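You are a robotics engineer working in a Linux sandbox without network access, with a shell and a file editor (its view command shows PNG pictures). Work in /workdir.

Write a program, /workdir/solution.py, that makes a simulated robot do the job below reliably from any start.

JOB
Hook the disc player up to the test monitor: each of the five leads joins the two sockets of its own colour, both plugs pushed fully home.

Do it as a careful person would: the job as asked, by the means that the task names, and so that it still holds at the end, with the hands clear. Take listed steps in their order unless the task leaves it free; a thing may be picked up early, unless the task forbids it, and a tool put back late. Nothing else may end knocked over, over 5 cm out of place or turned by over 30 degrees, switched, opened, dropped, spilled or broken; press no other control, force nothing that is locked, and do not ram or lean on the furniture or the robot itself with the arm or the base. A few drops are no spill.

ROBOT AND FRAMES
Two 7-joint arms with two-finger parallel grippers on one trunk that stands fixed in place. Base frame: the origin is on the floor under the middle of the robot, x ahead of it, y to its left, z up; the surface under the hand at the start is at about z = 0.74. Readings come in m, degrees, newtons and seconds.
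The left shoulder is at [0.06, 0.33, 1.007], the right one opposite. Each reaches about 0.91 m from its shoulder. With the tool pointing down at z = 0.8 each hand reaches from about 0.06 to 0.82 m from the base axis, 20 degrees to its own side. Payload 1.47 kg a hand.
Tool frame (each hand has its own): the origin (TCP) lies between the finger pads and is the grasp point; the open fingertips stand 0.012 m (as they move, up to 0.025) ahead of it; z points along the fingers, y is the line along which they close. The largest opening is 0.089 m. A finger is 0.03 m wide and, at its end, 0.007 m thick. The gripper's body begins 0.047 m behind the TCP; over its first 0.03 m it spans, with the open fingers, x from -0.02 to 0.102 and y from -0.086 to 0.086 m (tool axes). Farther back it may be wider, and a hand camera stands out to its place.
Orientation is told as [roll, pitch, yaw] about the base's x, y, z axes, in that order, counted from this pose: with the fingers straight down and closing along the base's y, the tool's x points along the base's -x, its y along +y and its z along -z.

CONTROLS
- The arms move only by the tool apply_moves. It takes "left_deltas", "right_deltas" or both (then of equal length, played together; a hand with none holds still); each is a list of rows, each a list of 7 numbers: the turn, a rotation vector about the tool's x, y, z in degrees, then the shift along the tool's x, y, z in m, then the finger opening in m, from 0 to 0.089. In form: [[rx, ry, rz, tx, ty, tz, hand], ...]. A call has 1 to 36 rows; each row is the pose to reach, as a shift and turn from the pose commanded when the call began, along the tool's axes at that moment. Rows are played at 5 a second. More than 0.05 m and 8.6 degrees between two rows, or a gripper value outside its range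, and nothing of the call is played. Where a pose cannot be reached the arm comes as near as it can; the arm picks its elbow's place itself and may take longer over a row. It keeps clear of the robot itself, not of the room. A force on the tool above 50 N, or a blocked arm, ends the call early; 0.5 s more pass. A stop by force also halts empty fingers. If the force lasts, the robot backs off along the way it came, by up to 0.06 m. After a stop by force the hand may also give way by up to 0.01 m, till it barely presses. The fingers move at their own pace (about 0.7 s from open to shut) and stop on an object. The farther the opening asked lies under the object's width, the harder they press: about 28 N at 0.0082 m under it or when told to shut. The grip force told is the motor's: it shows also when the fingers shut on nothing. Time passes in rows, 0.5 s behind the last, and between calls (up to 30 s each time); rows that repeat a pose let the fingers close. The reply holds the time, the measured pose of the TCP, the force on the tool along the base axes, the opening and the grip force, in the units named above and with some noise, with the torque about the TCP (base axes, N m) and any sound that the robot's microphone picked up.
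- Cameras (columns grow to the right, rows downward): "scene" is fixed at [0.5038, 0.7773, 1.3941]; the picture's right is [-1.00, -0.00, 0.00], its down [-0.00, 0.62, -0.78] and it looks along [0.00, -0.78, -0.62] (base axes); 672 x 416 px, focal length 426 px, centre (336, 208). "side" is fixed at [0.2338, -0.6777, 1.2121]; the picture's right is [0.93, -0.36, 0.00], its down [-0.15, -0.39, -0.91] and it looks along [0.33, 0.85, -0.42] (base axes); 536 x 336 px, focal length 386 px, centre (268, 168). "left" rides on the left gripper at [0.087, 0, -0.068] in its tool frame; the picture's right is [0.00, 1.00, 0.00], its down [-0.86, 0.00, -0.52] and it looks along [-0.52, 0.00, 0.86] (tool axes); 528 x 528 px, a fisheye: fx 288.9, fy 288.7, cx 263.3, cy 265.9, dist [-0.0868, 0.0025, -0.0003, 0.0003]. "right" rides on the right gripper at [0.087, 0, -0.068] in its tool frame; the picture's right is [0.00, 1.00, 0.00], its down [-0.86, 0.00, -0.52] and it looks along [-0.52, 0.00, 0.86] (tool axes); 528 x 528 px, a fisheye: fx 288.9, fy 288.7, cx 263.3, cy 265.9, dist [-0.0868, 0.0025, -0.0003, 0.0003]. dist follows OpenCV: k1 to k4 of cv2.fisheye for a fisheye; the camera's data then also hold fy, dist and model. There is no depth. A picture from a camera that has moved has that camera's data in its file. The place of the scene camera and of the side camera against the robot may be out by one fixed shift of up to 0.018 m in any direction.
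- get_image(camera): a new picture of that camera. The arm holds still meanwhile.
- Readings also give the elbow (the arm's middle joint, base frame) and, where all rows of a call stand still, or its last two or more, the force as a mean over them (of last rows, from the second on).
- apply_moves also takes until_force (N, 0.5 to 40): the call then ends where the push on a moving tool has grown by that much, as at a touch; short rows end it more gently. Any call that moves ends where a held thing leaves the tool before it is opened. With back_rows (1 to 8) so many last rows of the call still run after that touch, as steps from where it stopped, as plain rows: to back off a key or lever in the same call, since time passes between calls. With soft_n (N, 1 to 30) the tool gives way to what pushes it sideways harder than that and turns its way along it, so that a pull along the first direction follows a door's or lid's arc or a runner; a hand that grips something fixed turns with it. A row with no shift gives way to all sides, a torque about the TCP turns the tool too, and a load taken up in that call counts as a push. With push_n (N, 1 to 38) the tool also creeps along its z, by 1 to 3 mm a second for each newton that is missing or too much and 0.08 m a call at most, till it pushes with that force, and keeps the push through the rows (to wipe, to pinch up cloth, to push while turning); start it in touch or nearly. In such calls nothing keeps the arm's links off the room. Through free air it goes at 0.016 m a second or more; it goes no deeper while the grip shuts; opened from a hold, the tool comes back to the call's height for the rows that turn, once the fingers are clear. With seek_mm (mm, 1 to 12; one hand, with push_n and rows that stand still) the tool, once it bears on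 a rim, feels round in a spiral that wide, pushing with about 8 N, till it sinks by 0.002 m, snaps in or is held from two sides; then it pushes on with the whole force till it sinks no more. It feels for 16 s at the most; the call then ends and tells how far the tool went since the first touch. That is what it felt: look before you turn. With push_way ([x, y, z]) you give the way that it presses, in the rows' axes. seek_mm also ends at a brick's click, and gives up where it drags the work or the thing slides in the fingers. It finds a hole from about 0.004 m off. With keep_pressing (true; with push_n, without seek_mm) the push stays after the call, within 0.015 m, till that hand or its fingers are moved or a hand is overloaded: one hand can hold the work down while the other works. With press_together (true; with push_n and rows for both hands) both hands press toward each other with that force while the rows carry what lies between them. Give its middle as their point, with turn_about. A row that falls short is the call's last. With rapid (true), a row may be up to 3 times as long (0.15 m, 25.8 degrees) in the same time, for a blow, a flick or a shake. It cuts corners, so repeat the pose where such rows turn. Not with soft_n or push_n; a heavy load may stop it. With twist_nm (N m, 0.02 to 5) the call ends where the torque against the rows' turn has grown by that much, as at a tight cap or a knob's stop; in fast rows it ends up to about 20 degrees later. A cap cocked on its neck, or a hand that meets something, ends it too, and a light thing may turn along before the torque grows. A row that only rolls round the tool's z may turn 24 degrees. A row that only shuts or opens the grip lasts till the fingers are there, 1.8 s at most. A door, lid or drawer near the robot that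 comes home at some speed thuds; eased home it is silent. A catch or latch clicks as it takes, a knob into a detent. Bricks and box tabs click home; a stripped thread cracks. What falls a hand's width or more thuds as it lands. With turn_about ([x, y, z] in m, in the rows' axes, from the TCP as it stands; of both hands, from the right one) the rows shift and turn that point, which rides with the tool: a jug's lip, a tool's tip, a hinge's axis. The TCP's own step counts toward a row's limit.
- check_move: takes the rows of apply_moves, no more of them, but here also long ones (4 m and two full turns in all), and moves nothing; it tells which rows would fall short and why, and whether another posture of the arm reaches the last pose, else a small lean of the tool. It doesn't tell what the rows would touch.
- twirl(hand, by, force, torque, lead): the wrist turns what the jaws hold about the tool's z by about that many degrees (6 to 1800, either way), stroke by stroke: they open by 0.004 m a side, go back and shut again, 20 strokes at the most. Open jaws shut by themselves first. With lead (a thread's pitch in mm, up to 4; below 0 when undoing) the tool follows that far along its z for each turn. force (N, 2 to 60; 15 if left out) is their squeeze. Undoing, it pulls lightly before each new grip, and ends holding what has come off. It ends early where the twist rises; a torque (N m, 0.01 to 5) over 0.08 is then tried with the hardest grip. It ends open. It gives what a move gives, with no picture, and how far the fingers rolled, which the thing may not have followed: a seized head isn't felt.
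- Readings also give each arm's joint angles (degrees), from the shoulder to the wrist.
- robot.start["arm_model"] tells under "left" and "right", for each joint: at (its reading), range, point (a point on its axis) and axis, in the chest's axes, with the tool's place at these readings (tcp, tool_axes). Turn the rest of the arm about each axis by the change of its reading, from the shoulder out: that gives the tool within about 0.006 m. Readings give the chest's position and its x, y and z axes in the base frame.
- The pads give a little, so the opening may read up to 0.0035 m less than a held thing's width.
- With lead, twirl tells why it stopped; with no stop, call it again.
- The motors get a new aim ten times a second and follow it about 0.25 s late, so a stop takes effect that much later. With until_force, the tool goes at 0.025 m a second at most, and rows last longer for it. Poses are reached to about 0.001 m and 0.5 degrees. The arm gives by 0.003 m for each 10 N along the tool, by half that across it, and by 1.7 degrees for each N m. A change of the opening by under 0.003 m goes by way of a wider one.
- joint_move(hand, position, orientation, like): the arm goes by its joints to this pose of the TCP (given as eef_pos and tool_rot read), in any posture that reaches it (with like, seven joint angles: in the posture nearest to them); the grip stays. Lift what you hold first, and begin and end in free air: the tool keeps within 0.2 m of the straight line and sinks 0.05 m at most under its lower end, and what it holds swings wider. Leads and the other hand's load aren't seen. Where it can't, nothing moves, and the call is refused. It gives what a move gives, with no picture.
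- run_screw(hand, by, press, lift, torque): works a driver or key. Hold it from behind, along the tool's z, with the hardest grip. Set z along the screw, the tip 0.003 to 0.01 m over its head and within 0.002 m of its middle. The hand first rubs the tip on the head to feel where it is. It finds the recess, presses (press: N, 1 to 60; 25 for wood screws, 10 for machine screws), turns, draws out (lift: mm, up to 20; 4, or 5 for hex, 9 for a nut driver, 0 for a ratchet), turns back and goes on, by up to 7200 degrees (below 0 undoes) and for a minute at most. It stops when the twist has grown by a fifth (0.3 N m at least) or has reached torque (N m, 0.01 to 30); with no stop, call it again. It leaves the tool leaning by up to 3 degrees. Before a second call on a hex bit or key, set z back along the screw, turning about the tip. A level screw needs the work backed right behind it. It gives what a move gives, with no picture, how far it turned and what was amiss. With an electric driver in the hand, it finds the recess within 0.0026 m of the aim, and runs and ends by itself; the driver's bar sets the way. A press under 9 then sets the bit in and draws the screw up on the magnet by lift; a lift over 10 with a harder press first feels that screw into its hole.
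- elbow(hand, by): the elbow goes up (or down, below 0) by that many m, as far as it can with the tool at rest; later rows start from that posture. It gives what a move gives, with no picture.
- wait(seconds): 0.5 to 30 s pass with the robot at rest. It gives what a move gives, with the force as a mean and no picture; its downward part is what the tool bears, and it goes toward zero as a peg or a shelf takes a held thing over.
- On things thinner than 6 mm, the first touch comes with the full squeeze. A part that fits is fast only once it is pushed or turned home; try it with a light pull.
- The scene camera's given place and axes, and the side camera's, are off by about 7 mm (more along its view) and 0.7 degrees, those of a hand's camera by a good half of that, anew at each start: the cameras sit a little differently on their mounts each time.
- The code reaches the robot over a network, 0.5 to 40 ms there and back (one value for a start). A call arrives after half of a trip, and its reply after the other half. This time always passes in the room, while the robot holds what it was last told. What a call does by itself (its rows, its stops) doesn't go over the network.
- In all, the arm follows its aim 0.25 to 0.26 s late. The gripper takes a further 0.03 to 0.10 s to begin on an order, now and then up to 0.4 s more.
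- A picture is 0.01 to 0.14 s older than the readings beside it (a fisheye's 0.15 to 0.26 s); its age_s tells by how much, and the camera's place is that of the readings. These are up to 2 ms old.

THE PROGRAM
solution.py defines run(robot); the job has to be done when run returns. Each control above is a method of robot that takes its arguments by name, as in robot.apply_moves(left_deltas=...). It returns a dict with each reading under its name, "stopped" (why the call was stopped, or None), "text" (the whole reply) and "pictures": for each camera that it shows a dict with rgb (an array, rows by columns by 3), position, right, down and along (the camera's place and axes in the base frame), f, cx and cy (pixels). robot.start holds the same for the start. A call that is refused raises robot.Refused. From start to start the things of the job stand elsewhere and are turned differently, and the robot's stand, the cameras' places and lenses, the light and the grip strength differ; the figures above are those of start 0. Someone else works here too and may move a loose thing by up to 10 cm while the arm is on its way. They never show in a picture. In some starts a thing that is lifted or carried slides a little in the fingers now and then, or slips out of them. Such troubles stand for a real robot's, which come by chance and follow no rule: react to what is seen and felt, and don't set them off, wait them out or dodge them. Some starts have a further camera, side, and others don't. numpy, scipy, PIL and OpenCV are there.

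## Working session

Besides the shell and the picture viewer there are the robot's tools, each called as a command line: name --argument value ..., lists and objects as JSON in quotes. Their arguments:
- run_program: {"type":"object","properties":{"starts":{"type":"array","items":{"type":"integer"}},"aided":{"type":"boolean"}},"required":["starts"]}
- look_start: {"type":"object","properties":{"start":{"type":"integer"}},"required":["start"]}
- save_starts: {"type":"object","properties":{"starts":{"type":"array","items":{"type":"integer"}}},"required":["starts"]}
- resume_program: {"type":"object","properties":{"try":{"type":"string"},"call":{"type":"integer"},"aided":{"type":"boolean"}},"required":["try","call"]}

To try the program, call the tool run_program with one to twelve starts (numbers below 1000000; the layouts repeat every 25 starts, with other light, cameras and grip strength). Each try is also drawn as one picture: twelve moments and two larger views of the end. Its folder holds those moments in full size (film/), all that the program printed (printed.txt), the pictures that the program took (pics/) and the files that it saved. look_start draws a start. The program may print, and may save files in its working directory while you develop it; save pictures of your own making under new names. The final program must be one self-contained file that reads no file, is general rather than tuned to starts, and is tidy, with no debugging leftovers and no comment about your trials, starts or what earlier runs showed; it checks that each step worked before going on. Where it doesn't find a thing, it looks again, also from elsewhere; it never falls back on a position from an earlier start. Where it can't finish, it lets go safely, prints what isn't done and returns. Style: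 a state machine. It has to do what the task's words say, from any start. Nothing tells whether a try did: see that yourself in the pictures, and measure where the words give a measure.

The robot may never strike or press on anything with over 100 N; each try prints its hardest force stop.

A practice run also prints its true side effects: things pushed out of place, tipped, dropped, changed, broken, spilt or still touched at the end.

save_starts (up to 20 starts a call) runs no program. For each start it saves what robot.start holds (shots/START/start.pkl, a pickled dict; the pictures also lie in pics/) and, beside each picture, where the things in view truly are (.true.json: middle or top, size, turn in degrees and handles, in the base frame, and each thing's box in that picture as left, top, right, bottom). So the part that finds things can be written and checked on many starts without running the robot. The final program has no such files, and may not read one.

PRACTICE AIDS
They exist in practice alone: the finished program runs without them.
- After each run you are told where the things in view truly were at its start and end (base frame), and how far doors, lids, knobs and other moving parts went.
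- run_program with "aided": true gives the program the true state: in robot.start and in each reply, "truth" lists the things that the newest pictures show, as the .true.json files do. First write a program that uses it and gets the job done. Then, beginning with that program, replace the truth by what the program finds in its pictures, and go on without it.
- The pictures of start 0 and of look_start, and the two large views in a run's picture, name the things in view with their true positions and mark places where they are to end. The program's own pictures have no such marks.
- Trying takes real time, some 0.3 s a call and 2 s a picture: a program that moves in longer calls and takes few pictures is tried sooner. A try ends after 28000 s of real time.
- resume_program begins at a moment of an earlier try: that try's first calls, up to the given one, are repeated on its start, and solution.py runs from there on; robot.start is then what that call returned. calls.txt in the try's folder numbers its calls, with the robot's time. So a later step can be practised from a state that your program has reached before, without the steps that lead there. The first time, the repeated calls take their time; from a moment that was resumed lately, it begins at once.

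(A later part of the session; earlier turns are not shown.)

```bash
cd /workdir && cat src/c_rig.py src/d_plan.py
```

```text
# ---------------------------------------------------------------- arms

class Rig:
    """The two arms and their cameras, with the newest readings."""
    MOST_ROWS = 36

    def __init__(self, robot):
        self.robot, self.reading = robot, robot.start
        self.snapped = False  # whether a plug was heard to snap home since this was last cleared
        self.mount = {hand: np.zeros(6) for hand in HANDS}
        self.asked = {hand: min(self.opening(hand), WIDE_OPEN) for hand in HANDS}

    def pose(self, hand):
        turn = Rotation.from_euler("xyz", self.reading[f"{hand}_tool_rot"], degrees=True)
        return Pose.from_axes(self.reading[f"{hand}_eef_pos"], turn.as_matrix() @ TOOL_DOWN, 85 * SIDE[hand])

    def opening(self, hand):
        return float(self.reading[f"{hand}_width"])

    def force(self, hand):
        return np.array(self.reading.get(f"{hand}_mean force", self.reading[f"{hand}_force"]), float)

    def look(self, hand):
        picture = self.robot.get_image(camera=hand)["pictures"][hand]
        return View(picture, self.pose(hand), self.opening(hand), self.mount[hand])

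    def play(self, paths, **options):
        """Run each hand through its poses, a row for each.  False if the robot stopped on the way."""
        for first in range(0, max(map(len, paths.values())), self.MOST_ROWS):
            rows = {}
            for hand, poses in paths.items():
                now = self.pose(hand)
                rows[f"{hand}_deltas"] = [
                    [*Rotation.from_matrix(now.axes.T @ pose.axes).as_rotvec(degrees=True).tolist(),
                     *now.to_tool(pose.at).tolist(), self.asked[hand]]
                    for pose in poses[first:first + self.MOST_ROWS]]
            self.reading = self.robot.apply_moves(**rows, **options)
            self.snapped |= any(line.startswith("heard") and "snap" in line
                                for line in self.reading["text"].splitlines())
            if self.reading["stopped"]:
                return False
        return True

    def move_both(self, ways, step=0.045, hold=0, **options):
        """Take each hand through its waypoints in straight lines, then stand for some rows."""
        paths = {}
        for hand, waypoints in ways.items():
            poses = [self.pose(hand)]
            for goal in waypoints:
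                start = poses[-1]
                count = int(np.ceil(max(norm(goal.at - start.at) / step, norm(goal.angles - start.angles) / 7.5, 1)))
                poses += [start.toward(goal, (k + 1) / count) for k in range(count)]
            paths[hand] = poses[1:]
        length = max(map(len, paths.values())) + hold
        return self.play({hand: poses + poses[-1:] * (length - len(poses)) for hand, poses in paths.items()}, **options)

    def move(self, hand, *waypoints, **options):
        return self.move_both({hand: waypoints}, **options)

    def shift(self, hand, by, **options):
        return self.move(hand, self.pose(hand).shifted(by), **options)

    def aim(self, hand, point, place, **options):
        """Shift the tool so that a point in its frame comes to a place."""
        return self.move(hand, self.pose(hand).placed(point, place), **options)

    def grip(self, hand, opening):
        self.asked[hand] = opening
        self.play({hand: [self.pose(hand)] * 3})


# ---------------------------------------------------------------- planning

SHOULDER = np.array([0.06, 0.33, 1.007])
TOOL_LENGTH = 0.2467
ARM_REACH = 0.695
YAW_RANGE = (-22, 185)  # of the left hand; the right one's is its mirror image
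POSTURES = ((0, 0), (0, 10), (8, 10), (12, 15), (15, 20), (20, 22))  # lean and roll, to reach farther

GRIP_SETBACK = 0.005  # the fingers' middle behind the plug's
DEEP, SHALLOW = 0.0012, 0.0046  # fingertips over the bench: down to it, or clear of a cable on it
# Ways to take a plug, the best first: opening, fingertips' height, and a roll to keep the knuckles off a unit.
GRIPS = ((0.025, DEEP, 0), (0.021, DEEP, 0), (0.018, DEEP, 0), (0.025, SHALLOW, 0), (0.021, SHALLOW, 0),
         (0.018, SHALLOW, 0), (0.018, SHALLOW, 14), (0.018, SHALLOW, -14))
PINCH_OPENING = 0.016
STIFF_LENGTH = 0.09  # pinched this near, the cable carries its plug along in any direction


@dataclass
class End:
    """A loose end of a lead, the hand that is to plug it in, and its plug if that is in sight."""
    colour: str
    hand: str
    at: np.ndarray
    plug: Plug = None


@dataclass
class Step:
    """One piece of work: a plug goes into a unit, or a plug or a spot of its cable goes to another place."""
    colour: str
    hand: str
    at: np.ndarray
    yaw: float
    unit: Unit = None
    lean: float = 0.0
    roll: float = 0.0
    to: Pose = None
    by_cable: bool = False
    under_unit: bool = False  # the lead runs under the other hand's unit
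    taken_at: Pose = None
    tries: int = 0


def tool_yaw(hand, yaw):
    return wrap(yaw, 85 * SIDE[hand])


def reachable(hand, pose, spare=0.0):
    flange = pose.at - TOOL_LENGTH * pose.axes[:, 2]
    return (norm(flange - SHOULDER * [1, SIDE[hand], 1]) <= ARM_REACH + spare
            and YAW_RANGE[0] <= SIDE[hand] * pose.yaw <= YAW_RANGE[1])


def posture_for(hand, unit, colour):
    """The least lean and roll with which the hand reaches this socket."""
    seat = unit.seat(colour)
    toward = np.sign(seat[1] - SHOULDER[1] * SIDE[hand])
    for lean, roll in POSTURES:
        pose = Pose(seat, 0.0, lean, roll * toward)
        if reachable(hand, pose.shifted(-0.02 * pose.axes[:, 2])):
            break
    return lean, roll * toward


def grip_pose(hand, at, yaw, bench, lean=0.0, height=DEEP, roll=0.0):
    """The pose with the fingertips on both sides of this place, at a height over the bench."""
    pose = Pose(np.zeros(3), tool_yaw(hand, yaw), lean, roll)
    return pose.placed(FINGERTIPS, np.r_[at[:2], bench + height + FINGER_HALF_WIDTH * np.sin(np.radians(lean))])


def clears_units(pose, opening, units, margin=0.003):
    """Whether fingers, gripper body and camera keep off the units."""
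    half = opening / 2
    fingers = [[x, sign * (half + y), z] for y, z in ((0.007, FINGER_TIP), (0.013, 0.01), (0.016, -0.017),
                                                      (0.024, -0.033), (0.034, -0.041))
               for x in (-FINGER_HALF_WIDTH, 0, FINGER_HALF_WIDTH) for sign in (1, -1)]
    body = [[x, y, z] for x, y in ((-0.03, -0.086), (-0.03, 0), (-0.03, 0.086), (0.03, -0.086), (0.03, 0.086),
                                   (0.06, -0.04), (0.06, 0.04), (0.105, -0.02), (0.105, 0.02))
            for z in (-0.047, -0.1, -0.16)]
    points = pose.to_base(fingers + body)
    return all(unit.distance(points).min() > margin for unit in units)


def finger_zones(inner, outer, along):
    """The strips on both sides of a plug or a cable that the fingers sweep as they come down and shut."""
    across = np.arange(inner * 1000, outer * 1000 + 0.1, 1.5)
    return patch(along, np.r_[across, -across])


def possible_grips(plug, hand, units, bench, lean):
    """The grips that the units and the arm's reach allow: opening, pose, and whether it clears a cable."""
    for opening, height, roll in GRIPS:
        pose = grip_pose(hand, plug.at - GRIP_SETBACK * plug.axis, plug.yaw, bench, lean, height, roll)
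        if (height == DEEP or not lean) and reachable(hand, pose, 0.015) and clears_units(pose, opening, units):
            yield opening, pose, height == SHALLOW and not roll


def choose_grip(chart, plug, hand, units, lean, margins):
    """The opening and the pose with which this plug can be taken among the other leads, or None."""
    aside = np.abs((chart.points - plug.at) @ heading(plug.yaw + 90)) > 0.013
    others = chart.others(plug.colour) | (chart.mask[plug.colour] & aside)
    thick = chart.distance_to(chart.distance_to(~others) > 0.0042) < 0.0065

    def cover(image, points):
        return chart.sample(image, laid_out(points, plug.at, plug.yaw)).mean()

    if cover(others, patch(range(-18, 7, 2), (-3, 0, 3))) > 0.08:
        return None
    for margin in margins:
        for opening, pose, over_cables in possible_grips(plug, hand, units, chart.bench, lean):
            zones = finger_zones(0.008, opening / 2 + FINGER_THICKNESS + margin, range(-21, 12, 2))
            if cover((thick if over_cables else others) | chart.overhead, zones) < 0.01:
                return opening, pose
    return None


def cable_spots(chart, colour, near):
    """Places on a cable, each with the cable's yaw there, the nearest to a place first."""
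    mask = chart.lead(colour, near)
    cells = chart.points[mask & (chart.distance_to(chart.distance_to(~mask) > 0.0042) > 0.016)]
    spots, left = [], np.ones(len(cells), bool)
    for i in np.argsort(np.linalg.norm(cells - near, axis=1)):
        if left[i]:
            apart = np.linalg.norm(cells - cells[i], axis=1)
            left &= apart > 0.008
            piece = cells[apart < 0.014]
            _, spread, axes = np.linalg.svd(piece - piece.mean(0), full_matrices=False)
            if len(piece) > 30 and np.ptp(piece @ axes[0]) > 0.022 and spread[1] < 0.35 * spread[0]:
                spots.append((piece.mean(0), yaw_of(axes[0] * np.sign(axes[0] @ (near - cells[i])))))
    return spots


def can_pinch(chart, colour, hand, at, yaw, units):
    pose = grip_pose(hand, at, yaw, chart.bench)
    zones = laid_out(finger_zones(0, PINCH_OPENING / 2 + FINGER_THICKNESS + 0.002, range(-17, 18, 2)), at, yaw)
    return (reachable(hand, pose, 0.015) and clears_units(pose, PINCH_OPENING, units)
            and chart.sample(chart.others(colour) | chart.overhead, zones).mean() < 0.01)


def resting_place(chart, end, units):
    """A free place near an end of a lead, and a yaw, in which its plug is easy to take."""
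    colour, hand = end.colour, end.hand
    seats = [unit.seat(colour) for unit in units if colour in unit.plugged]
    cable = chart.points[chart.lead(colour, end.at)]
    far_end = seats[0] if seats else cable[np.argmax(np.linalg.norm(cable - end.at, axis=1))]
    span = (0.25, 0.41) if seats else (min(norm(end.at - far_end), 0.42) - 0.04, 1.0)
    root = far_end - [0.1, 0, 0] if seats else cable.mean(0)
    stays = chart.mask[colour] & (np.linalg.norm(chart.points - end.at, axis=-1) > 0.18)
    room = np.minimum(chart.distance_to(chart.others(colour) | chart.overhead | stays | ~chart.seen),
                      chart.distance_to(chart.bulky) - 0.01)
    best = None
    for at in chart.points[::10, ::10].reshape(-1, 3):
        if not (0.03 < norm(at - end.at) < 0.25 and at[0] > 0.33 and span[0] < norm(at - far_end) < span[1]):
            continue
        yaw = SIDE[hand] * np.clip(SIDE[hand] * tool_yaw(hand, yaw_of(at - root)), 25, 140)
        if min(unit.distance(at) for unit in units) < 0.06 or not reachable(hand, Pose(at, yaw)):
            continue
        free = chart.sample(room, laid_out(patch((-30, -15, 0, 15, 30), (0,)), at, yaw)).min()
        worth = min(free, 0.03) - 0.08 * norm(at - end.at)
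        if best is None or worth > best[0]:
            best = worth, Plug(colour, np.r_[at[:2], chart.bench + PLUG_RADIUS], float(yaw))


class Planner:
    """Chooses the next step from the map of the bench."""
    MARGINS = (-0.003,)  # the map from afar shows things a little too wide

    def __init__(self, chart, units, plugs, attempts):
        self.chart, self.units, self.attempts = chart, units, attempts
        self.ends = [end for colour in plugs for end in self.loose_ends(colour, plugs[colour])]

    def next_step(self):
        """First free what the units corner, then plug in what covers nothing, then see to the rest."""
        ends = sorted(self.ends, key=self.rank)
        choices = chain((self.free(end) for end in ends if self.cornered(end)),
                        (self.plug_in(end) for end in ends if not self.would_cover(end)),
                        (self.free(end) for end in ends if not self.plug_in(end)),
                        (self.plug_in(end) for end in sorted(ends, key=self.would_cover)))
        return next(filter(None, choices), None)

    def cable(self, colour, near=None):
        return self.chart.points[self.chart.lead(colour, near)]

    def loose_ends(self, colour, plugs):
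        """The ends of a lead that aren't plugged in, each given to the hand on its side."""
        hands = [hand for hand in HANDS if colour not in self.units[hand].plugged]
        plugs, cable = sorted(plugs, key=lambda plug: -plug.at[1]), self.cable(colour)
        if not len(cable):
            return []
        if len(hands) == 2 and len(plugs) == 1:
            plugs.insert(int(plugs[0].at[1] > cable[:, 1].mean()), None)
        return [End(colour, hand, plug.at if plug else cable[np.argmax(SIDE[hand] * cable[:, 1])], plug)
                for hand, plug in zip(hands, plugs + [None, None])]

    def rank(self, end):
        """A begun lead comes first, then the one nearest to the units, at the end that drags the other less."""
        seat = self.units[end.hand].seat(end.colour)
        spans = [norm(seat - other.at) for other in self.ends if other.colour == end.colour and other is not end]
        return len(spans), -self.cable(end.colour)[:, 0].mean(), spans

    def would_cover(self, end):
        """How many loose plugs this end's cable would lie over, once plugged in."""
        unit, count = self.units[end.hand], 0
        for other in self.ends:
            ahead, aside, _ = (other.at - unit.socket(end.colour)) @ unit.frame.T
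            if other.hand == end.hand and other is not end and ahead > -0.24:
                count += SIDE[end.hand] * aside < 0.045 + 0.3 * min(ahead + 0.1, 0)
        return count

    def runs_under(self, end):
        """Whether the lead goes under the unit on this end's side."""
        return self.units[end.hand].distance(self.cable(end.colour, end.at)).min() < 0.006

    def caught(self, end):
        """Whether the lead may be caught behind a foot: it goes under the unit and ends beside it."""
        unit = self.units[end.hand]
        return (end.plug is None or (end.at - unit.centre) @ unit.inward > 0) and self.runs_under(end)

    def cornered(self, end):
        """Whether a unit, or the arm's reach, keeps the hand from this plug."""
        unit = self.units[end.hand]
        lean, _ = posture_for(end.hand, unit, end.colour)
        return self.caught(end) or (end.plug and not any(
            possible_grips(end.plug, end.hand, self.units.values(), self.chart.bench, lean)))

    def attempts_at(self, colour, place):
        return sum(name == colour and norm(at - place) < 0.02 for name, at in self.attempts)

    def can_take(self, end, hand, lean):
        return (end.plug and self.attempts_at(end.colour, end.at) < 2 and not self.caught(end)
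                and choose_grip(self.chart, end.plug, hand, self.units.values(), lean, self.MARGINS))

    def plug_in(self, end):
        unit = self.units[end.hand]
        lean, roll = posture_for(end.hand, unit, end.colour)
        if self.can_take(end, end.hand, lean):
            return Step(end.colour, end.hand, end.at, end.plug.yaw, unit, lean, roll)
        return None

    def free(self, end):
        """A step that brings this end into the open."""
        if self.caught(end):
            return self.drag(end, 0.24)
        rest = resting_place(self.chart, end, self.units.values())
        return (rest and (self.relay(end, rest) or self.fetch(end, rest))) or self.drag(end, 0.14)

    def relay(self, end, rest):
        """Have either hand take the plug and lay it at the resting place."""
        for hand, yaw in ((end.hand, rest.yaw), (OTHER[end.hand], 0.0)):
            to = grip_pose(hand, rest.at - GRIP_SETBACK * heading(yaw), yaw, self.chart.bench)
            if reachable(hand, to) and self.can_take(end, hand, 0):
                return Step(end.colour, hand, end.at, end.plug.yaw, to=to)
        return None

    def pinches(self, end, hands):
        """Ways to pinch the lead, the nearest to this end first: hand, place, yaw, and whether that faces away."""
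        units = self.units.values()
        for at, yaw in cable_spots(self.chart, end.colour, end.at):
            if not self.attempts_at(end.colour, at) and all(span > 0.16 for span in self.spans(end.colour, at)):
                for hand, turn in product(hands, (0, 180)):
                    if can_pinch(self.chart, end.colour, hand, at, yaw + turn, units):
                        yield hand, at, yaw + turn, turn

    def spans(self, colour, place):
        """How far a place is from the end of this lead that is plugged in, if one is."""
        return [norm(unit.seat(colour) - place) for unit in self.units.values() if colour in unit.plugged]

    def can_lay(self, hand, pose):
        return (reachable(hand, pose) and pose.at[0] > 0.3 and clears_units(pose, 0.02, self.units.values())
                and self.chart.sample(self.chart.distance_to(self.chart.bulky), [pose.at], 1.0)[0] > 0.03)

    def fetch(self, end, rest):
        """Pinch the cable close behind the plug, and lay the plug at the resting place."""
        for hand, at, yaw, turn in self.pinches(end, (end.hand, OTHER[end.hand])):
            tail = norm(at - end.at)
            if tail > STIFF_LENGTH:
                break
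            to = grip_pose(hand, rest.at - tail * rest.axis, rest.yaw + turn, self.chart.bench)
            if self.can_lay(hand, to) and abs(to.yaw - tool_yaw(hand, yaw)) < 120:
                return Step(end.colour, hand, at, yaw, to=to, by_cable=True)
        return None

    def drag(self, end, length):
        """Pinch the cable farther along, and draw it away from this end and from the units.

        Where a unit may have to be tipped up for that, the hand on its side is kept free.
        """
        keep_free = self.caught(end) or (self.runs_under(end) and self.attempts_at(end.colour, end.at) >= 2)
        pinches = list(self.pinches(end, [end.hand] * (not keep_free) + [OTHER[end.hand]]))
        for hand, at, yaw, _ in reversed(pinches) if keep_free else pinches:
            tail = norm(at - end.at)
            way = (at - end.at) * [1, 1, 0] / tail - 1.15 * self.units[end.hand].inward
            for part in (1.0, 0.8, 0.6):
                place = at + part * length * way / norm(way)
                to = grip_pose(hand, place, yaw, self.chart.bench)
                if (norm(place - end.at) > tail + 0.04 and self.can_lay(hand, to)
                        and all(span + tail < CABLE_LENGTH for span in self.spans(end.colour, place))):
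                    return Step(end.colour, hand, at, yaw, to=to, by_cable=True, under_unit=keep_free)
        return None
```

```bash
cd /workdir && cat src/e_job.py
```

```text
# ---------------------------------------------------------------- the job

class State(Enum):
    FIND_UNITS = "find_units"
    CALIBRATE = "calibrate"
    PLAN = "plan"
    TAKE_PLUG = "take_plug"
    TAKE_CABLE = "take_cable"
    CARRY = "carry"
    INSERT = "insert"
    RELEASE = "release"
    LAY_DOWN = "lay_down"
    TIP_UNIT = "tip_unit"
    RESEAT = "reseat"
    CHECK = "check"
    DONE = "done"


class Job:
    """Each state is a method that does its piece of work and gives the next state."""
    MOST_STATES = 300
    MOST_STEPS_A_LEAD = 14
    MOST_RESEATS = 3
    ENTERED = 0.004  # a pin this deep has found its hole
    HOME_WITHIN = 0.0015
    TRAVEL_HEIGHT = 0.10  # of the TCP over the bench
    RELEASE_OPENING = 0.023
    SNAG_FORCE = 5  # N: a carried lead that pulls this hard is caught

    # Where the hands look for the units: their y, left and right.
    SEARCH_POSTS = ((0.26, -0.08), (0.38, 0.04), (0.12, -0.22), (0.48, -0.36))
    # Where a hand looks at its unit from, to calibrate: back, outward, up; yaw, lean, roll.
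    CALIBRATION_POSTS = ((0.20, 0.0, 0.20, 0, 0, 0), (0.14, 0.01, 0.08, 10, 15, 20), (0.12, 0.0, 0.07, 0, 25, 0),
                         (0.10, 0.02, 0.06, 40, 0, 0), (0.09, 0.0, 0.04, 0, 0, 0))
    # Where the hands look at the bench from: back and outward from the units' middle, height; yaw.
    LOOKOUTS = ((0.18, 0.25, 0.26, 0), (0.10, 0.36, 0.22, 25), (0.28, 0.17, 0.20, 0))

    def __init__(self, robot):
        self.robot, self.rig = robot, Rig(robot)
        self.units = {}
        self.rig.dev_units = self.units  #DEV
        self.bench = BENCH_GUESS
        self.chart = self.step = None
        self.held_middle = self.held_axis = None  # in the tool's frame
        self.attempts = []  # colour and place of each grip since a plug last went home
        self.phantoms = []  # colour and place of what proved to be no plug
        self.proud = {}  # for a hand and a colour, how far that plug was last seen to stand out
        self.steps_taken = Counter()
        self.reseats = Counter()
        self.rounds = Counter()

    def run(self):
        state = State.FIND_UNITS
        for _ in range(self.MOST_STATES):
            if state is State.DONE:
                break
            self.rounds[state] += 1
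            log("STATE", state.name)  #DEV
            try:
                state = getattr(self, state.value)()
            except self.robot.Refused as refusal:
                print(f"A call was refused: {refusal}")
                self.let_go()
                state = State.PLAN if self.chart else State.FIND_UNITS
        self.let_go()
        self.report()

    # ------------------------------------------------------------ helpers

    @property
    def middle(self):
        return np.mean([unit.centre for unit in self.units.values()], axis=0)

    @property
    def open_leads(self):
        return [colour for colour in COLOURS if any(colour not in unit.plugged for unit in self.units.values())]

    def lookout(self, hand, index=0):
        back, outward, height, yaw = self.LOOKOUTS[index]
        at = np.r_[self.middle[:2] + [-back, SIDE[hand] * outward], self.bench + height]
        return Pose(at, SIDE[hand] * yaw)

    def way(self, hand, goal):
        """Waypoints to a pose: up, out from beside the units, across, and in again."""
        now = self.rig.pose(hand)
        height = self.bench + self.TRAVEL_HEIGHT
        front = min((unit.centre[0] for unit in self.units.values()), default=0.7) - 0.03
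        ends = [pose.at_height(max(pose.at[2], height)) for pose in (now, goal)]
        gates = [pose.shifted([min(front - pose.at[0], 0), 0, 0]) for pose in ends]
        points = [now]
        for pose in (ends[0], *gates, ends[1], goal):
            if norm(pose.at - points[-1].at) > 0.004 or norm(pose.angles - points[-1].angles) > 1 or pose is goal:
                points.append(pose)
        return points[1:]

    def travel(self, goals, hold=2):
        """Take empty hands to these poses, and a hand that would be in the way aside."""
        for hand in goals:
            if OTHER[hand] not in goals:
                self.make_room(hand, goals[hand].at[1])
        for _ in range(2):
            if self.rig.move_both({hand: self.way(hand, goal) for hand, goal in goals.items()}, hold=hold):
                break

    def make_room(self, hand, y):
        other = OTHER[hand]
        pose = self.rig.pose(other)
        lacking = 0.3 - SIDE[hand] * (y - pose.at[1])
        if lacking > 0.02:
            self.rig.move(other, *self.way(other, pose.shifted([0, SIDE[other] * lacking, 0])))

    def rise(self, hand, by=0.065, hold=0):
        """Draw the fingers straight back."""
        self.rig.shift(hand, -by * self.rig.pose(hand).axes[:, 2], step=0.02, hold=hold)

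    def let_go(self):
        """Put down what the hands hold and take them up, clear of everything."""
        for hand in HANDS:
            if self.rig.asked[hand] == 0:
                pose = self.rig.pose(hand)
                self.rig.move(hand, pose.at_height(self.bench + FINGER_TIP), step=0.005, until_force=5)
                self.rig.grip(hand, self.RELEASE_OPENING)
                self.rise(hand)
        if self.units:
            self.travel({hand: self.lookout(hand) for hand in HANDS})

    def report(self):
        if len(self.units) < 2:
            print("Not done: the player and the monitor were not found.")
            return
        faults = [(colour, "monitor" if unit.has_screen else "player")
                  for colour in COLOURS for hand, unit in self.units.items()
                  if colour not in unit.plugged or self.proud[hand, colour] > self.HOME_WITHIN]
        for colour, name in faults:
            print(f"Not done: the {colour} lead is not home in the {name}.")
        if not faults:
            print("All five leads are home at both ends.")

    def locate(self, view, unit, ignore=None):
        """Find the unit in this picture, also if it has been moved."""
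        if track_unit(view, unit, ignore=ignore):
            return True
        found = search_unit(view, unit.centre, (0.11, 0.11), unit.colours)
        if found:
            found.plugged = unit.plugged
            if track_unit(view, found, ignore=ignore):
                log("unit moved", unit.centre, found.centre)  #DEV
                unit.centre, unit.yaw = found.centre, found.yaw
                return True
        log("unit not located")  #DEV
        return False

    def chart_around(self, view, at, reach=0.13):
        return BenchMap([view], self.units.values(), self.bench, at - reach, at + reach)

    def holds_plug(self, hand):
        return 0.0112 < self.rig.opening(hand) < 0.0146

    def holds_cable(self, hand):
        return 0.001 < self.rig.opening(hand) < 0.007

    def give_up_grip(self):
        """Open the fingers where they are and draw them back."""
        hand = self.step.hand
        if self.rig.asked[hand] == 0:
            self.rig.grip(hand, 0.02)
        self.rise(hand)
        return State.PLAN

    def descend(self, hand, pose):
        """Bring the open fingers down to a pose, or onto a cable just over it.  False if more is in the way."""
        rig, place = self.rig, pose.to_base(FINGERTIPS)
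        above = np.r_[place[:2], max(place[2], self.bench + SHALLOW) + 0.001]
        if not (rig.move(hand, pose.shifted(0.04 * UP), step=0.02)
                and rig.aim(hand, FINGERTIPS, place + 0.02 * UP, step=0.005, until_force=6)
                and rig.aim(hand, FINGERTIPS, above, step=0.004, until_force=6)):
            return False
        rig.aim(hand, FINGERTIPS, place, step=0.003, hold=2)
        if rig.force(hand)[2] > 3:
            rig.shift(hand, 0.0003 * rig.force(hand)[2] * UP)
        return True

    def note_grip(self, pose, middle):
        """Remember how a plug lies in the fingers."""
        self.held_middle = pose.to_tool(middle) * [1, 0, 1]
        self.held_axis = heading(pose.yaw) @ pose.axes

    @property
    def pin(self):
        return self.held_middle + PIN_TIP * self.held_axis

    def before_socket(self, gap):
        return self.step.unit.socket(self.step.colour) - gap * self.step.unit.inward

    def facing(self, gap, up=0.0):
        """The pose with the held plug's pin this far before its socket."""
        step = self.step
        pose = Pose(np.zeros(3), tool_yaw(step.hand, step.unit.yaw), step.lean, step.roll)
        return pose.placed(self.pin, self.before_socket(gap) + up * UP)

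    def pin_depth(self):
        return (self.rig.pose(self.step.hand).to_base(self.pin) - self.before_socket(0)) @ self.step.unit.inward

    def held_outline(self, view):
        middle, axis = view.tool.to_base(self.held_middle), view.tool.axes @ self.held_axis
        return view.outline(plug_rings(middle, axis, ((-0.03, 0.009), (0.03, 0.009))))

    def shows_held_plug(self, view):
        """Whether the back of the plug shows between the fingers, in its colour."""
        line = view.tool.to_base(self.held_middle + np.outer(np.linspace(-0.03, -0.015, 8), self.held_axis))
        return view.sample(cv2.dilate(view.paint[self.step.colour], np.ones((7, 7))), line).mean() > 0.5

    def enter_hole(self):
        """Push the pin in gently, then a little harder, and last feel round for the hole.  False if it stays out."""
        rig, hand, inward = self.rig, self.step.hand, self.step.unit.inward
        for force, feel in ((7, False), (10, False), (7, True)):
            if feel:
                pose = rig.pose(hand)
                rig.play({hand: [pose] * 3}, push_n=force, push_way=(inward @ pose.axes).tolist(), seek_mm=5)
                log("NOTE sought", (rig.pose(hand).to_base(self.pin) - self.before_socket(0)) @ self.step.unit.frame.T * 1000)  #DEV
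            if self.pin_depth() < self.ENTERED:
                rig.shift(hand, (PIN_LENGTH - 0.001 - self.pin_depth()) * inward, step=0.001, until_force=force)
            log("pushed", (rig.pose(hand).to_base(self.pin) - self.before_socket(0)) @ self.step.unit.frame.T * 1000)  #DEV
            if self.pin_depth() >= self.ENTERED or not self.holds_plug(hand):
                return self.holds_plug(hand)
        return False

    def push_home(self):
        """Push on to the snap and a little more.  Without a snap, a light pull tells if the plug is in."""
        rig, hand, inward = self.rig, self.step.hand, self.step.unit.inward
        for _ in range(4):
            if rig.snapped or -rig.force(hand) @ inward > 25:
                break
            rig.shift(hand, 0.004 * inward, step=0.001)
        if not rig.snapped:
            self.ease_off()
            rig.shift(hand, -0.002 * inward, step=0.001, hold=2)
            log("NOTE no snap", rig.force(hand))  #DEV
            if rig.force(hand) @ inward < 2.5:
                return False
            rig.shift(hand, 0.004 * inward, step=0.001)
        rig.shift(hand, 0.0025 * inward, step=0.001)
        log("home", self.pin_depth(), rig.force(hand))  #DEV
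        return True

    def ease_off(self):
        """Take the push off the plug."""
        hand, inward = self.step.hand, self.step.unit.inward
        self.rig.shift(hand, 0.00025 * min(self.rig.force(hand) @ inward, 0) * inward)

    def back_out(self, then):
        """Take the plug away from the panel."""
        step = self.step
        self.rig.move(step.hand, self.rig.pose(step.hand).shifted(-0.02 * step.unit.inward), self.facing(0.03, 0.05),
                      step=0.02)
        step.tries += 1
        return then if self.holds_plug(step.hand) else self.give_up_grip()

    def bring(self, goal):
        """Take what the hand holds to just over a pose on the bench.  False if the lead catches on the way."""
        hand = self.step.hand
        now = self.rig.pose(hand)
        height = max(now.at[2], self.bench + 0.055)
        return self.rig.move(hand, now.at_height(height), goal.at_height(height), step=0.02,
                             until_force=self.SNAG_FORCE)

    def inspect(self, view, hand, colours):
        """Note how far these plugs stand out, and strike off those that are gone.  Gives those in doubt."""
        unit = self.units[hand]
        if not self.locate(view, unit):
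            return list(colours)
        doubts = []
        for colour in list(colours):
            proud = fit_seated_plug(view, unit, colour)
            if socket_is_empty(view, unit, colour):
                unit.plugged.discard(colour)
                self.proud.pop((hand, colour), None)
            elif proud is None:
                doubts.append(colour)
            else:
                self.proud[hand, colour] = proud
        return doubts

    def reseat_or(self, state):
        """Go and push a plug again that stands out, if there is one."""
        for (hand, colour), proud in self.proud.items():
            if proud > self.HOME_WITHIN and self.reseats[hand, colour] < self.MOST_RESEATS:
                self.reseats[hand, colour] += 1
                unit = self.units[hand]
                self.step = Step(colour, hand, unit.seat(colour), unit.yaw, unit, *posture_for(hand, unit, colour))
                return State.RESEAT
        return state

    # ------------------------------------------------------------ states

    def find_units(self):
        """Look along the bench until two rows of sockets are found."""
        if self.rounds[State.FIND_UNITS] > 4:
            return State.DONE
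        self.units.clear()
        found = []
        for ys in self.SEARCH_POSTS:
            self.travel({hand: Pose(np.array([0.55, y, self.bench + 0.22]), 0, 22) for hand, y in zip(HANDS, ys)})
            for hand, y in zip(HANDS, ys):
                view = self.rig.look(hand)
                for aside in (0.0, 0.13, -0.13):
                    unit = search_unit(view, np.array([0.71, y + aside, self.bench + SOCKET_HEIGHT]), (0.12, 0.08))
                    if unit and all(norm(unit.centre - other.centre) > 0.2 for other in found):
                        found.append(unit)
                    if len(found) == 2:
                        self.units.update(zip(HANDS, sorted(found, key=lambda unit: -unit.centre[1])))
                        return State.CALIBRATE
        return State.FIND_UNITS

    def calibrate(self):
        """Fit each hand camera's mount on its unit's sockets, and tell the monitor by its dark top."""
        views = {hand: [] for hand in HANDS}
        for back, outward, up, yaw, lean, roll in self.CALIBRATION_POSTS:
            self.rig.move_both({hand: [Pose(unit.centre + [-back, SIDE[hand] * outward, up], SIDE[hand] * yaw, lean,
                                            SIDE[hand] * roll)] for hand, unit in self.units.items()}, hold=2)
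            for hand in HANDS:
                views[hand].append(self.rig.look(hand))
        if not all(fit_mount(views[hand], unit) is not None and read_row(views[hand], unit)
                   for hand, unit in self.units.items()):
            return State.FIND_UNITS
        height = self.middle[2]
        mounts = {hand: fit_mount(views[hand], unit, height) for hand, unit in self.units.items()}
        if any(mount is None for mount in mounts.values()):
            return State.FIND_UNITS
        self.rig.mount, self.bench = mounts, height - SOCKET_HEIGHT

        def brightness(hand):
            unit, view = self.units[hand], views[hand][0]
            top = laid_out(patch(range(45, 80, 10), range(-40, 41, 10)), unit.centre + CASE[2][1] * UP, unit.yaw)
            return np.median(view.sample(view.tones[2], top))

        self.units[min(HANDS, key=brightness)].has_screen = True
        log("units", [(u.centre.round(4), round(u.yaw, 1), u.has_screen) for u in self.units.values()])  #DEV
        return State.PLAN

    def plan(self):
        """Map the bench, from more places if a plug is missing, and choose the next step."""
        colours = [colour for colour in self.open_leads if self.steps_taken[colour] < self.MOST_STEPS_A_LEAD]
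        if not colours:
            return State.CHECK
        views = []
        self.rig.asked = dict.fromkeys(HANDS, WIDE_OPEN)
        for index in range(len(self.LOOKOUTS)):
            self.travel({hand: self.lookout(hand, index) for hand in HANDS})
            for hand in HANDS:
                views.append(self.rig.look(hand))
                if index == 0 and len(self.units[hand].plugged) < 2:  # more plugs hide the sockets from here
                    self.locate(views[-1], self.units[hand])
            self.chart = BenchMap(views, self.units.values(), self.bench,
                                  self.middle - [0.45, 0.56, 0], self.middle + [0.14, 0.56, 0])
            plugs, missing = {}, 0
            for colour in colours:
                count = sum(colour not in unit.plugged for unit in self.units.values())
                plugs[colour] = [plug for plug in self.chart.find_plugs(colour) if not any(
                    name == colour and norm(at - plug.at) < 0.02 for name, at in self.phantoms)][:count]
                missing += count - sum(plug.score > 0.75 for plug in plugs[colour])
            log("plugs", [(c[0], p.at[:2].round(3).tolist(), p.yaw, round(p.score, 2)) for c in plugs for p in plugs[c]], "missing", missing)  #DEV
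            if not missing:
                break
        self.step = Planner(self.chart, self.units, plugs, self.attempts).next_step()
        if self.step is None:
            return State.CHECK
        log("STEP", self.step.colour, self.step.hand, self.step.at, self.step.yaw, self.step.lean, self.step.roll, "cable" * self.step.by_cable, self.step.to and ("Plug array", self.step.to.at[:2].round(3).tolist(), round(self.step.to.yaw), "score"))  #DEV
        self.attempts.append((self.step.colour, self.step.at))
        self.steps_taken[self.step.colour] += 1
        return State.TAKE_CABLE if self.step.by_cable else State.TAKE_PLUG

    def take_plug(self):
        """Look at the plug from close by, come down round it and grip it."""
        step, rig, hand = self.step, self.rig, self.step.hand
        self.make_room(hand, step.unit.seat(step.colour)[1] if step.unit else step.to.at[1])
        rig.asked[hand] = 0.025
        for _ in range(3):
            self.travel({hand: grip_pose(hand, step.at, step.yaw, self.bench, step.lean).shifted(0.065 * UP)})
            view = rig.look(hand)
            chart = self.chart_around(view, step.at)
            plugs = chart.find_plugs(step.colour)
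            if not plugs:
                log("NOTE phantom")  #DEV
                self.phantoms.append((step.colour, step.at))
                return State.PLAN
            plug = refine_plug(view, min(plugs, key=lambda plug: norm(plug.at - step.at)))
            log("refined", plug.at, plug.yaw, plug.score, "by", plug.at - step.at)  #DEV
            in_place = norm(plug.at - step.at) < 0.015 and abs(wrap(plug.yaw - step.yaw)) < 15
            step.at, step.yaw = plug.at, plug.yaw
            grip = choose_grip(chart, plug, hand, self.units.values(), step.lean, (0.002, -0.001))
            if in_place or grip is None:
                break
        if grip is None:
            self.attempts.append((step.colour, step.at))
            return self.give_up_grip()
        rig.asked[hand], pose = grip
        log("room", (grip[0], float(round(pose.to_base(FINGERTIPS)[2] - self.bench, 4)), float(pose.roll)))  #DEV
        if not self.descend(hand, pose):
            return self.give_up_grip()
        rig.grip(hand, 0.0)
        if not self.holds_plug(hand):
            return self.give_up_grip()
        step.taken_at = rig.pose(hand)
        self.note_grip(step.taken_at, plug.at)
        return State.CARRY if step.unit else State.LAY_DOWN

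    def take_cable(self):
        """Pinch the cable at the planned spot."""
        step, rig, hand = self.step, self.rig, self.step.hand
        self.make_room(hand, step.to.at[1])
        rig.asked[hand] = PINCH_OPENING
        self.travel({hand: grip_pose(hand, step.at, step.yaw, self.bench).shifted(0.065 * UP)})
        chart = self.chart_around(rig.look(hand), step.at, 0.06)
        spots = [(at, step.yaw + wrap(2 * (yaw - step.yaw)) / 2) for at, yaw in cable_spots(chart, step.colour, step.at)]
        spots = [(at, yaw) for at, yaw in spots if norm(at - step.at) < 0.025
                 and can_pinch(chart, step.colour, hand, at, yaw, self.units.values())]
        if not spots or not self.descend(hand, grip_pose(hand, *spots[0], self.bench, height=0.0)):
            return self.give_up_grip()
        rig.grip(hand, 0.0)
        return State.LAY_DOWN if self.holds_cable(hand) else self.give_up_grip()

    def lay_down(self):
        """Put the held plug or cable on the planned place, or back where it was taken."""
        step, rig, hand = self.step, self.rig, self.step.hand
        goal = step.to or step.taken_at
        if not self.bring(goal) and step.under_unit and self.holds_cable(hand) and step.tries < 2:
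            return State.TIP_UNIT
        if self.holds_plug(hand) or self.holds_cable(hand):
            rig.move(hand, rig.pose(hand).at_height(goal.at[2]), step=0.005, until_force=4)
        return self.give_up_grip()

    def tip_unit(self):
        """Tip up a unit's front on one finger, while the other hand draws the caught lead out from under it."""
        step, rig, hand = self.step, self.rig, OTHER[self.step.hand]
        unit, side = self.units[hand], SIDE[hand]
        step.tries += 1
        leads = np.any(list(self.chart.mask.values()), axis=0)
        edge = min((unit.centre + side * aside * unit.frame[1] - SOCKET_HEIGHT * UP for aside in (0.105, 0.08, 0.055)),
                   key=lambda at: self.chart.sample(leads, laid_out(patch(range(-30, 0, 2), range(-18, 19, 3)),
                                                                    at, unit.yaw)).sum())
        toe = (0, side * OPEN_SIDE, finger_tip(WIDE_OPEN))
        pose = Pose(np.zeros(3), unit.yaw + side * 90, 0, -side * 45).placed(toe, edge - 0.012 * unit.inward)
        lift = 0.02 * UP + 0.004 * unit.inward
        rig.asked[hand] = WIDE_OPEN
        rig.move(hand, *self.way(hand, pose.shifted(0.03 * UP)))
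        rig.move(hand, pose.shifted(0.006 * UP), step=0.005, until_force=4)
        rig.shift(hand, -0.01 * UP, step=0.001, until_force=3)
        rig.shift(hand, 0.0007 * UP)
        rig.shift(hand, 0.016 * unit.inward, step=0.001, until_force=3)
        rig.shift(hand, lift, step=0.002, hold=3)
        log("NOTE lifted", rig.force(hand))  #DEV
        rig.look(hand); rig.look(step.hand)  #DEV
        if rig.force(hand)[2] < -2:
            self.bring(step.to)
        rig.look(hand); rig.look(step.hand)  #DEV
        rig.shift(hand, -lift, step=0.001)
        rig.shift(hand, -0.012 * unit.inward + 0.002 * UP, step=0.004)
        self.rise(hand)
        return State.LAY_DOWN

    def carry(self):
        """Bring the plug over its socket, and look where the unit stands now."""
        step, rig, hand = self.step, self.rig, self.step.hand
        now = rig.pose(hand)
        lifted = now.shifted(0.05 * UP - 0.012 * heading(now.yaw))
        way = [] if step.tries else [now.shifted(0.015 * UP), lifted, self.facing(0.07, 0.06)]
        for gap, up in ((0.015, 0.07), (0.0, 0.10), (0.022, 0.055), (0.015, 0.07)):
            arrived = rig.move(hand, *way, self.facing(gap, up), step=0.025, hold=2, until_force=self.SNAG_FORCE)
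            if not self.holds_plug(hand):
                return self.give_up_grip()
            view, before, way = rig.look(hand), step.unit.centre, []
            if not arrived or not self.shows_held_plug(view):
                break
            if self.locate(view, step.unit, self.held_outline(view)) and norm(step.unit.centre - before) < 0.01:
                log("unit", step.unit.centre, step.unit.yaw, "by", step.unit.centre - before)  #DEV
                return State.INSERT
        return State.LAY_DOWN

    def insert(self):
        """Line the pin up with the hole, feel it go in, and push until the plug snaps home."""
        step, rig, hand = self.step, self.rig, self.step.hand
        rig.snapped = False
        rig.move(hand, self.facing(0.018, 0.025), step=0.02)
        if not rig.move(hand, self.facing(0.014), step=0.005, until_force=8):
            return self.back_out(State.LAY_DOWN if step.tries else State.CARRY)
        for gap in (0.0105, 0.007):
            rig.aim(hand, self.pin, self.before_socket(gap), step=0.004)
        log("aimed", (rig.pose(hand).to_base(self.pin) - self.before_socket(0)) @ self.step.unit.frame.T * 1000)  #DEV
        if self.enter_hole() and self.push_home():
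            return State.RELEASE
        return self.back_out(State.LAY_DOWN)

    def release(self):
        """Let go, and see whether the plug sits home."""
        step, rig, hand = self.step, self.rig, self.step.hand
        self.ease_off()
        rig.grip(hand, self.RELEASE_OPENING)
        self.rise(hand, hold=2)
        step.unit.plugged.add(step.colour)
        self.attempts.clear()
        self.proud[hand, step.colour] = 0.0
        self.inspect(rig.look(hand), hand, [step.colour])
        return self.reseat_or(State.PLAN)

    def reseat(self):
        """Grip a plug that stands out of its socket, and push it home."""
        step, rig, hand = self.step, self.rig, self.step.hand
        self.note_grip(grip_pose(hand, -GRIP_SETBACK * heading(0), 0, -PLUG_RADIUS, step.lean), np.zeros(3))
        goal = self.facing(self.proud[hand, step.colour] - PIN_LENGTH)
        rig.asked[hand] = self.RELEASE_OPENING
        self.travel({hand: goal.shifted(-0.065 * goal.axes[:, 2])})
        rig.move(hand, goal.shifted(-0.025 * goal.axes[:, 2]), step=0.02)
        if rig.move(hand, goal, step=0.004, until_force=6):
            rig.grip(hand, 0.0)
            if self.holds_plug(hand):
                rig.shift(hand, (self.proud[hand, step.colour] + 0.005) * step.unit.inward, step=0.001)
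        return State.RELEASE

    def check(self):
        """Look at every plug in its socket, from a second place where the first leaves a doubt."""
        before = self.open_leads
        doubts = {hand: set(unit.plugged) for hand, unit in self.units.items()}
        self.rig.asked = dict.fromkeys(HANDS, WIDE_OPEN)
        for back, up in ((0.03, 0.085), (0.06, 0.11)):
            self.travel({hand: Pose(unit.centre - back * unit.inward + up * UP) for hand, unit in self.units.items()})
            doubts = {hand: colours and self.inspect(self.rig.look(hand), hand, colours)
                      for hand, colours in doubts.items()}
            if not any(doubts.values()):
                break
        self.attempts.clear()
        self.phantoms.clear()
        again = self.open_leads != before or (self.open_leads and self.rounds[State.CHECK] < 4)
        return self.reseat_or(State.PLAN if again else State.DONE)


def run(robot):
    Job(robot).run()
```

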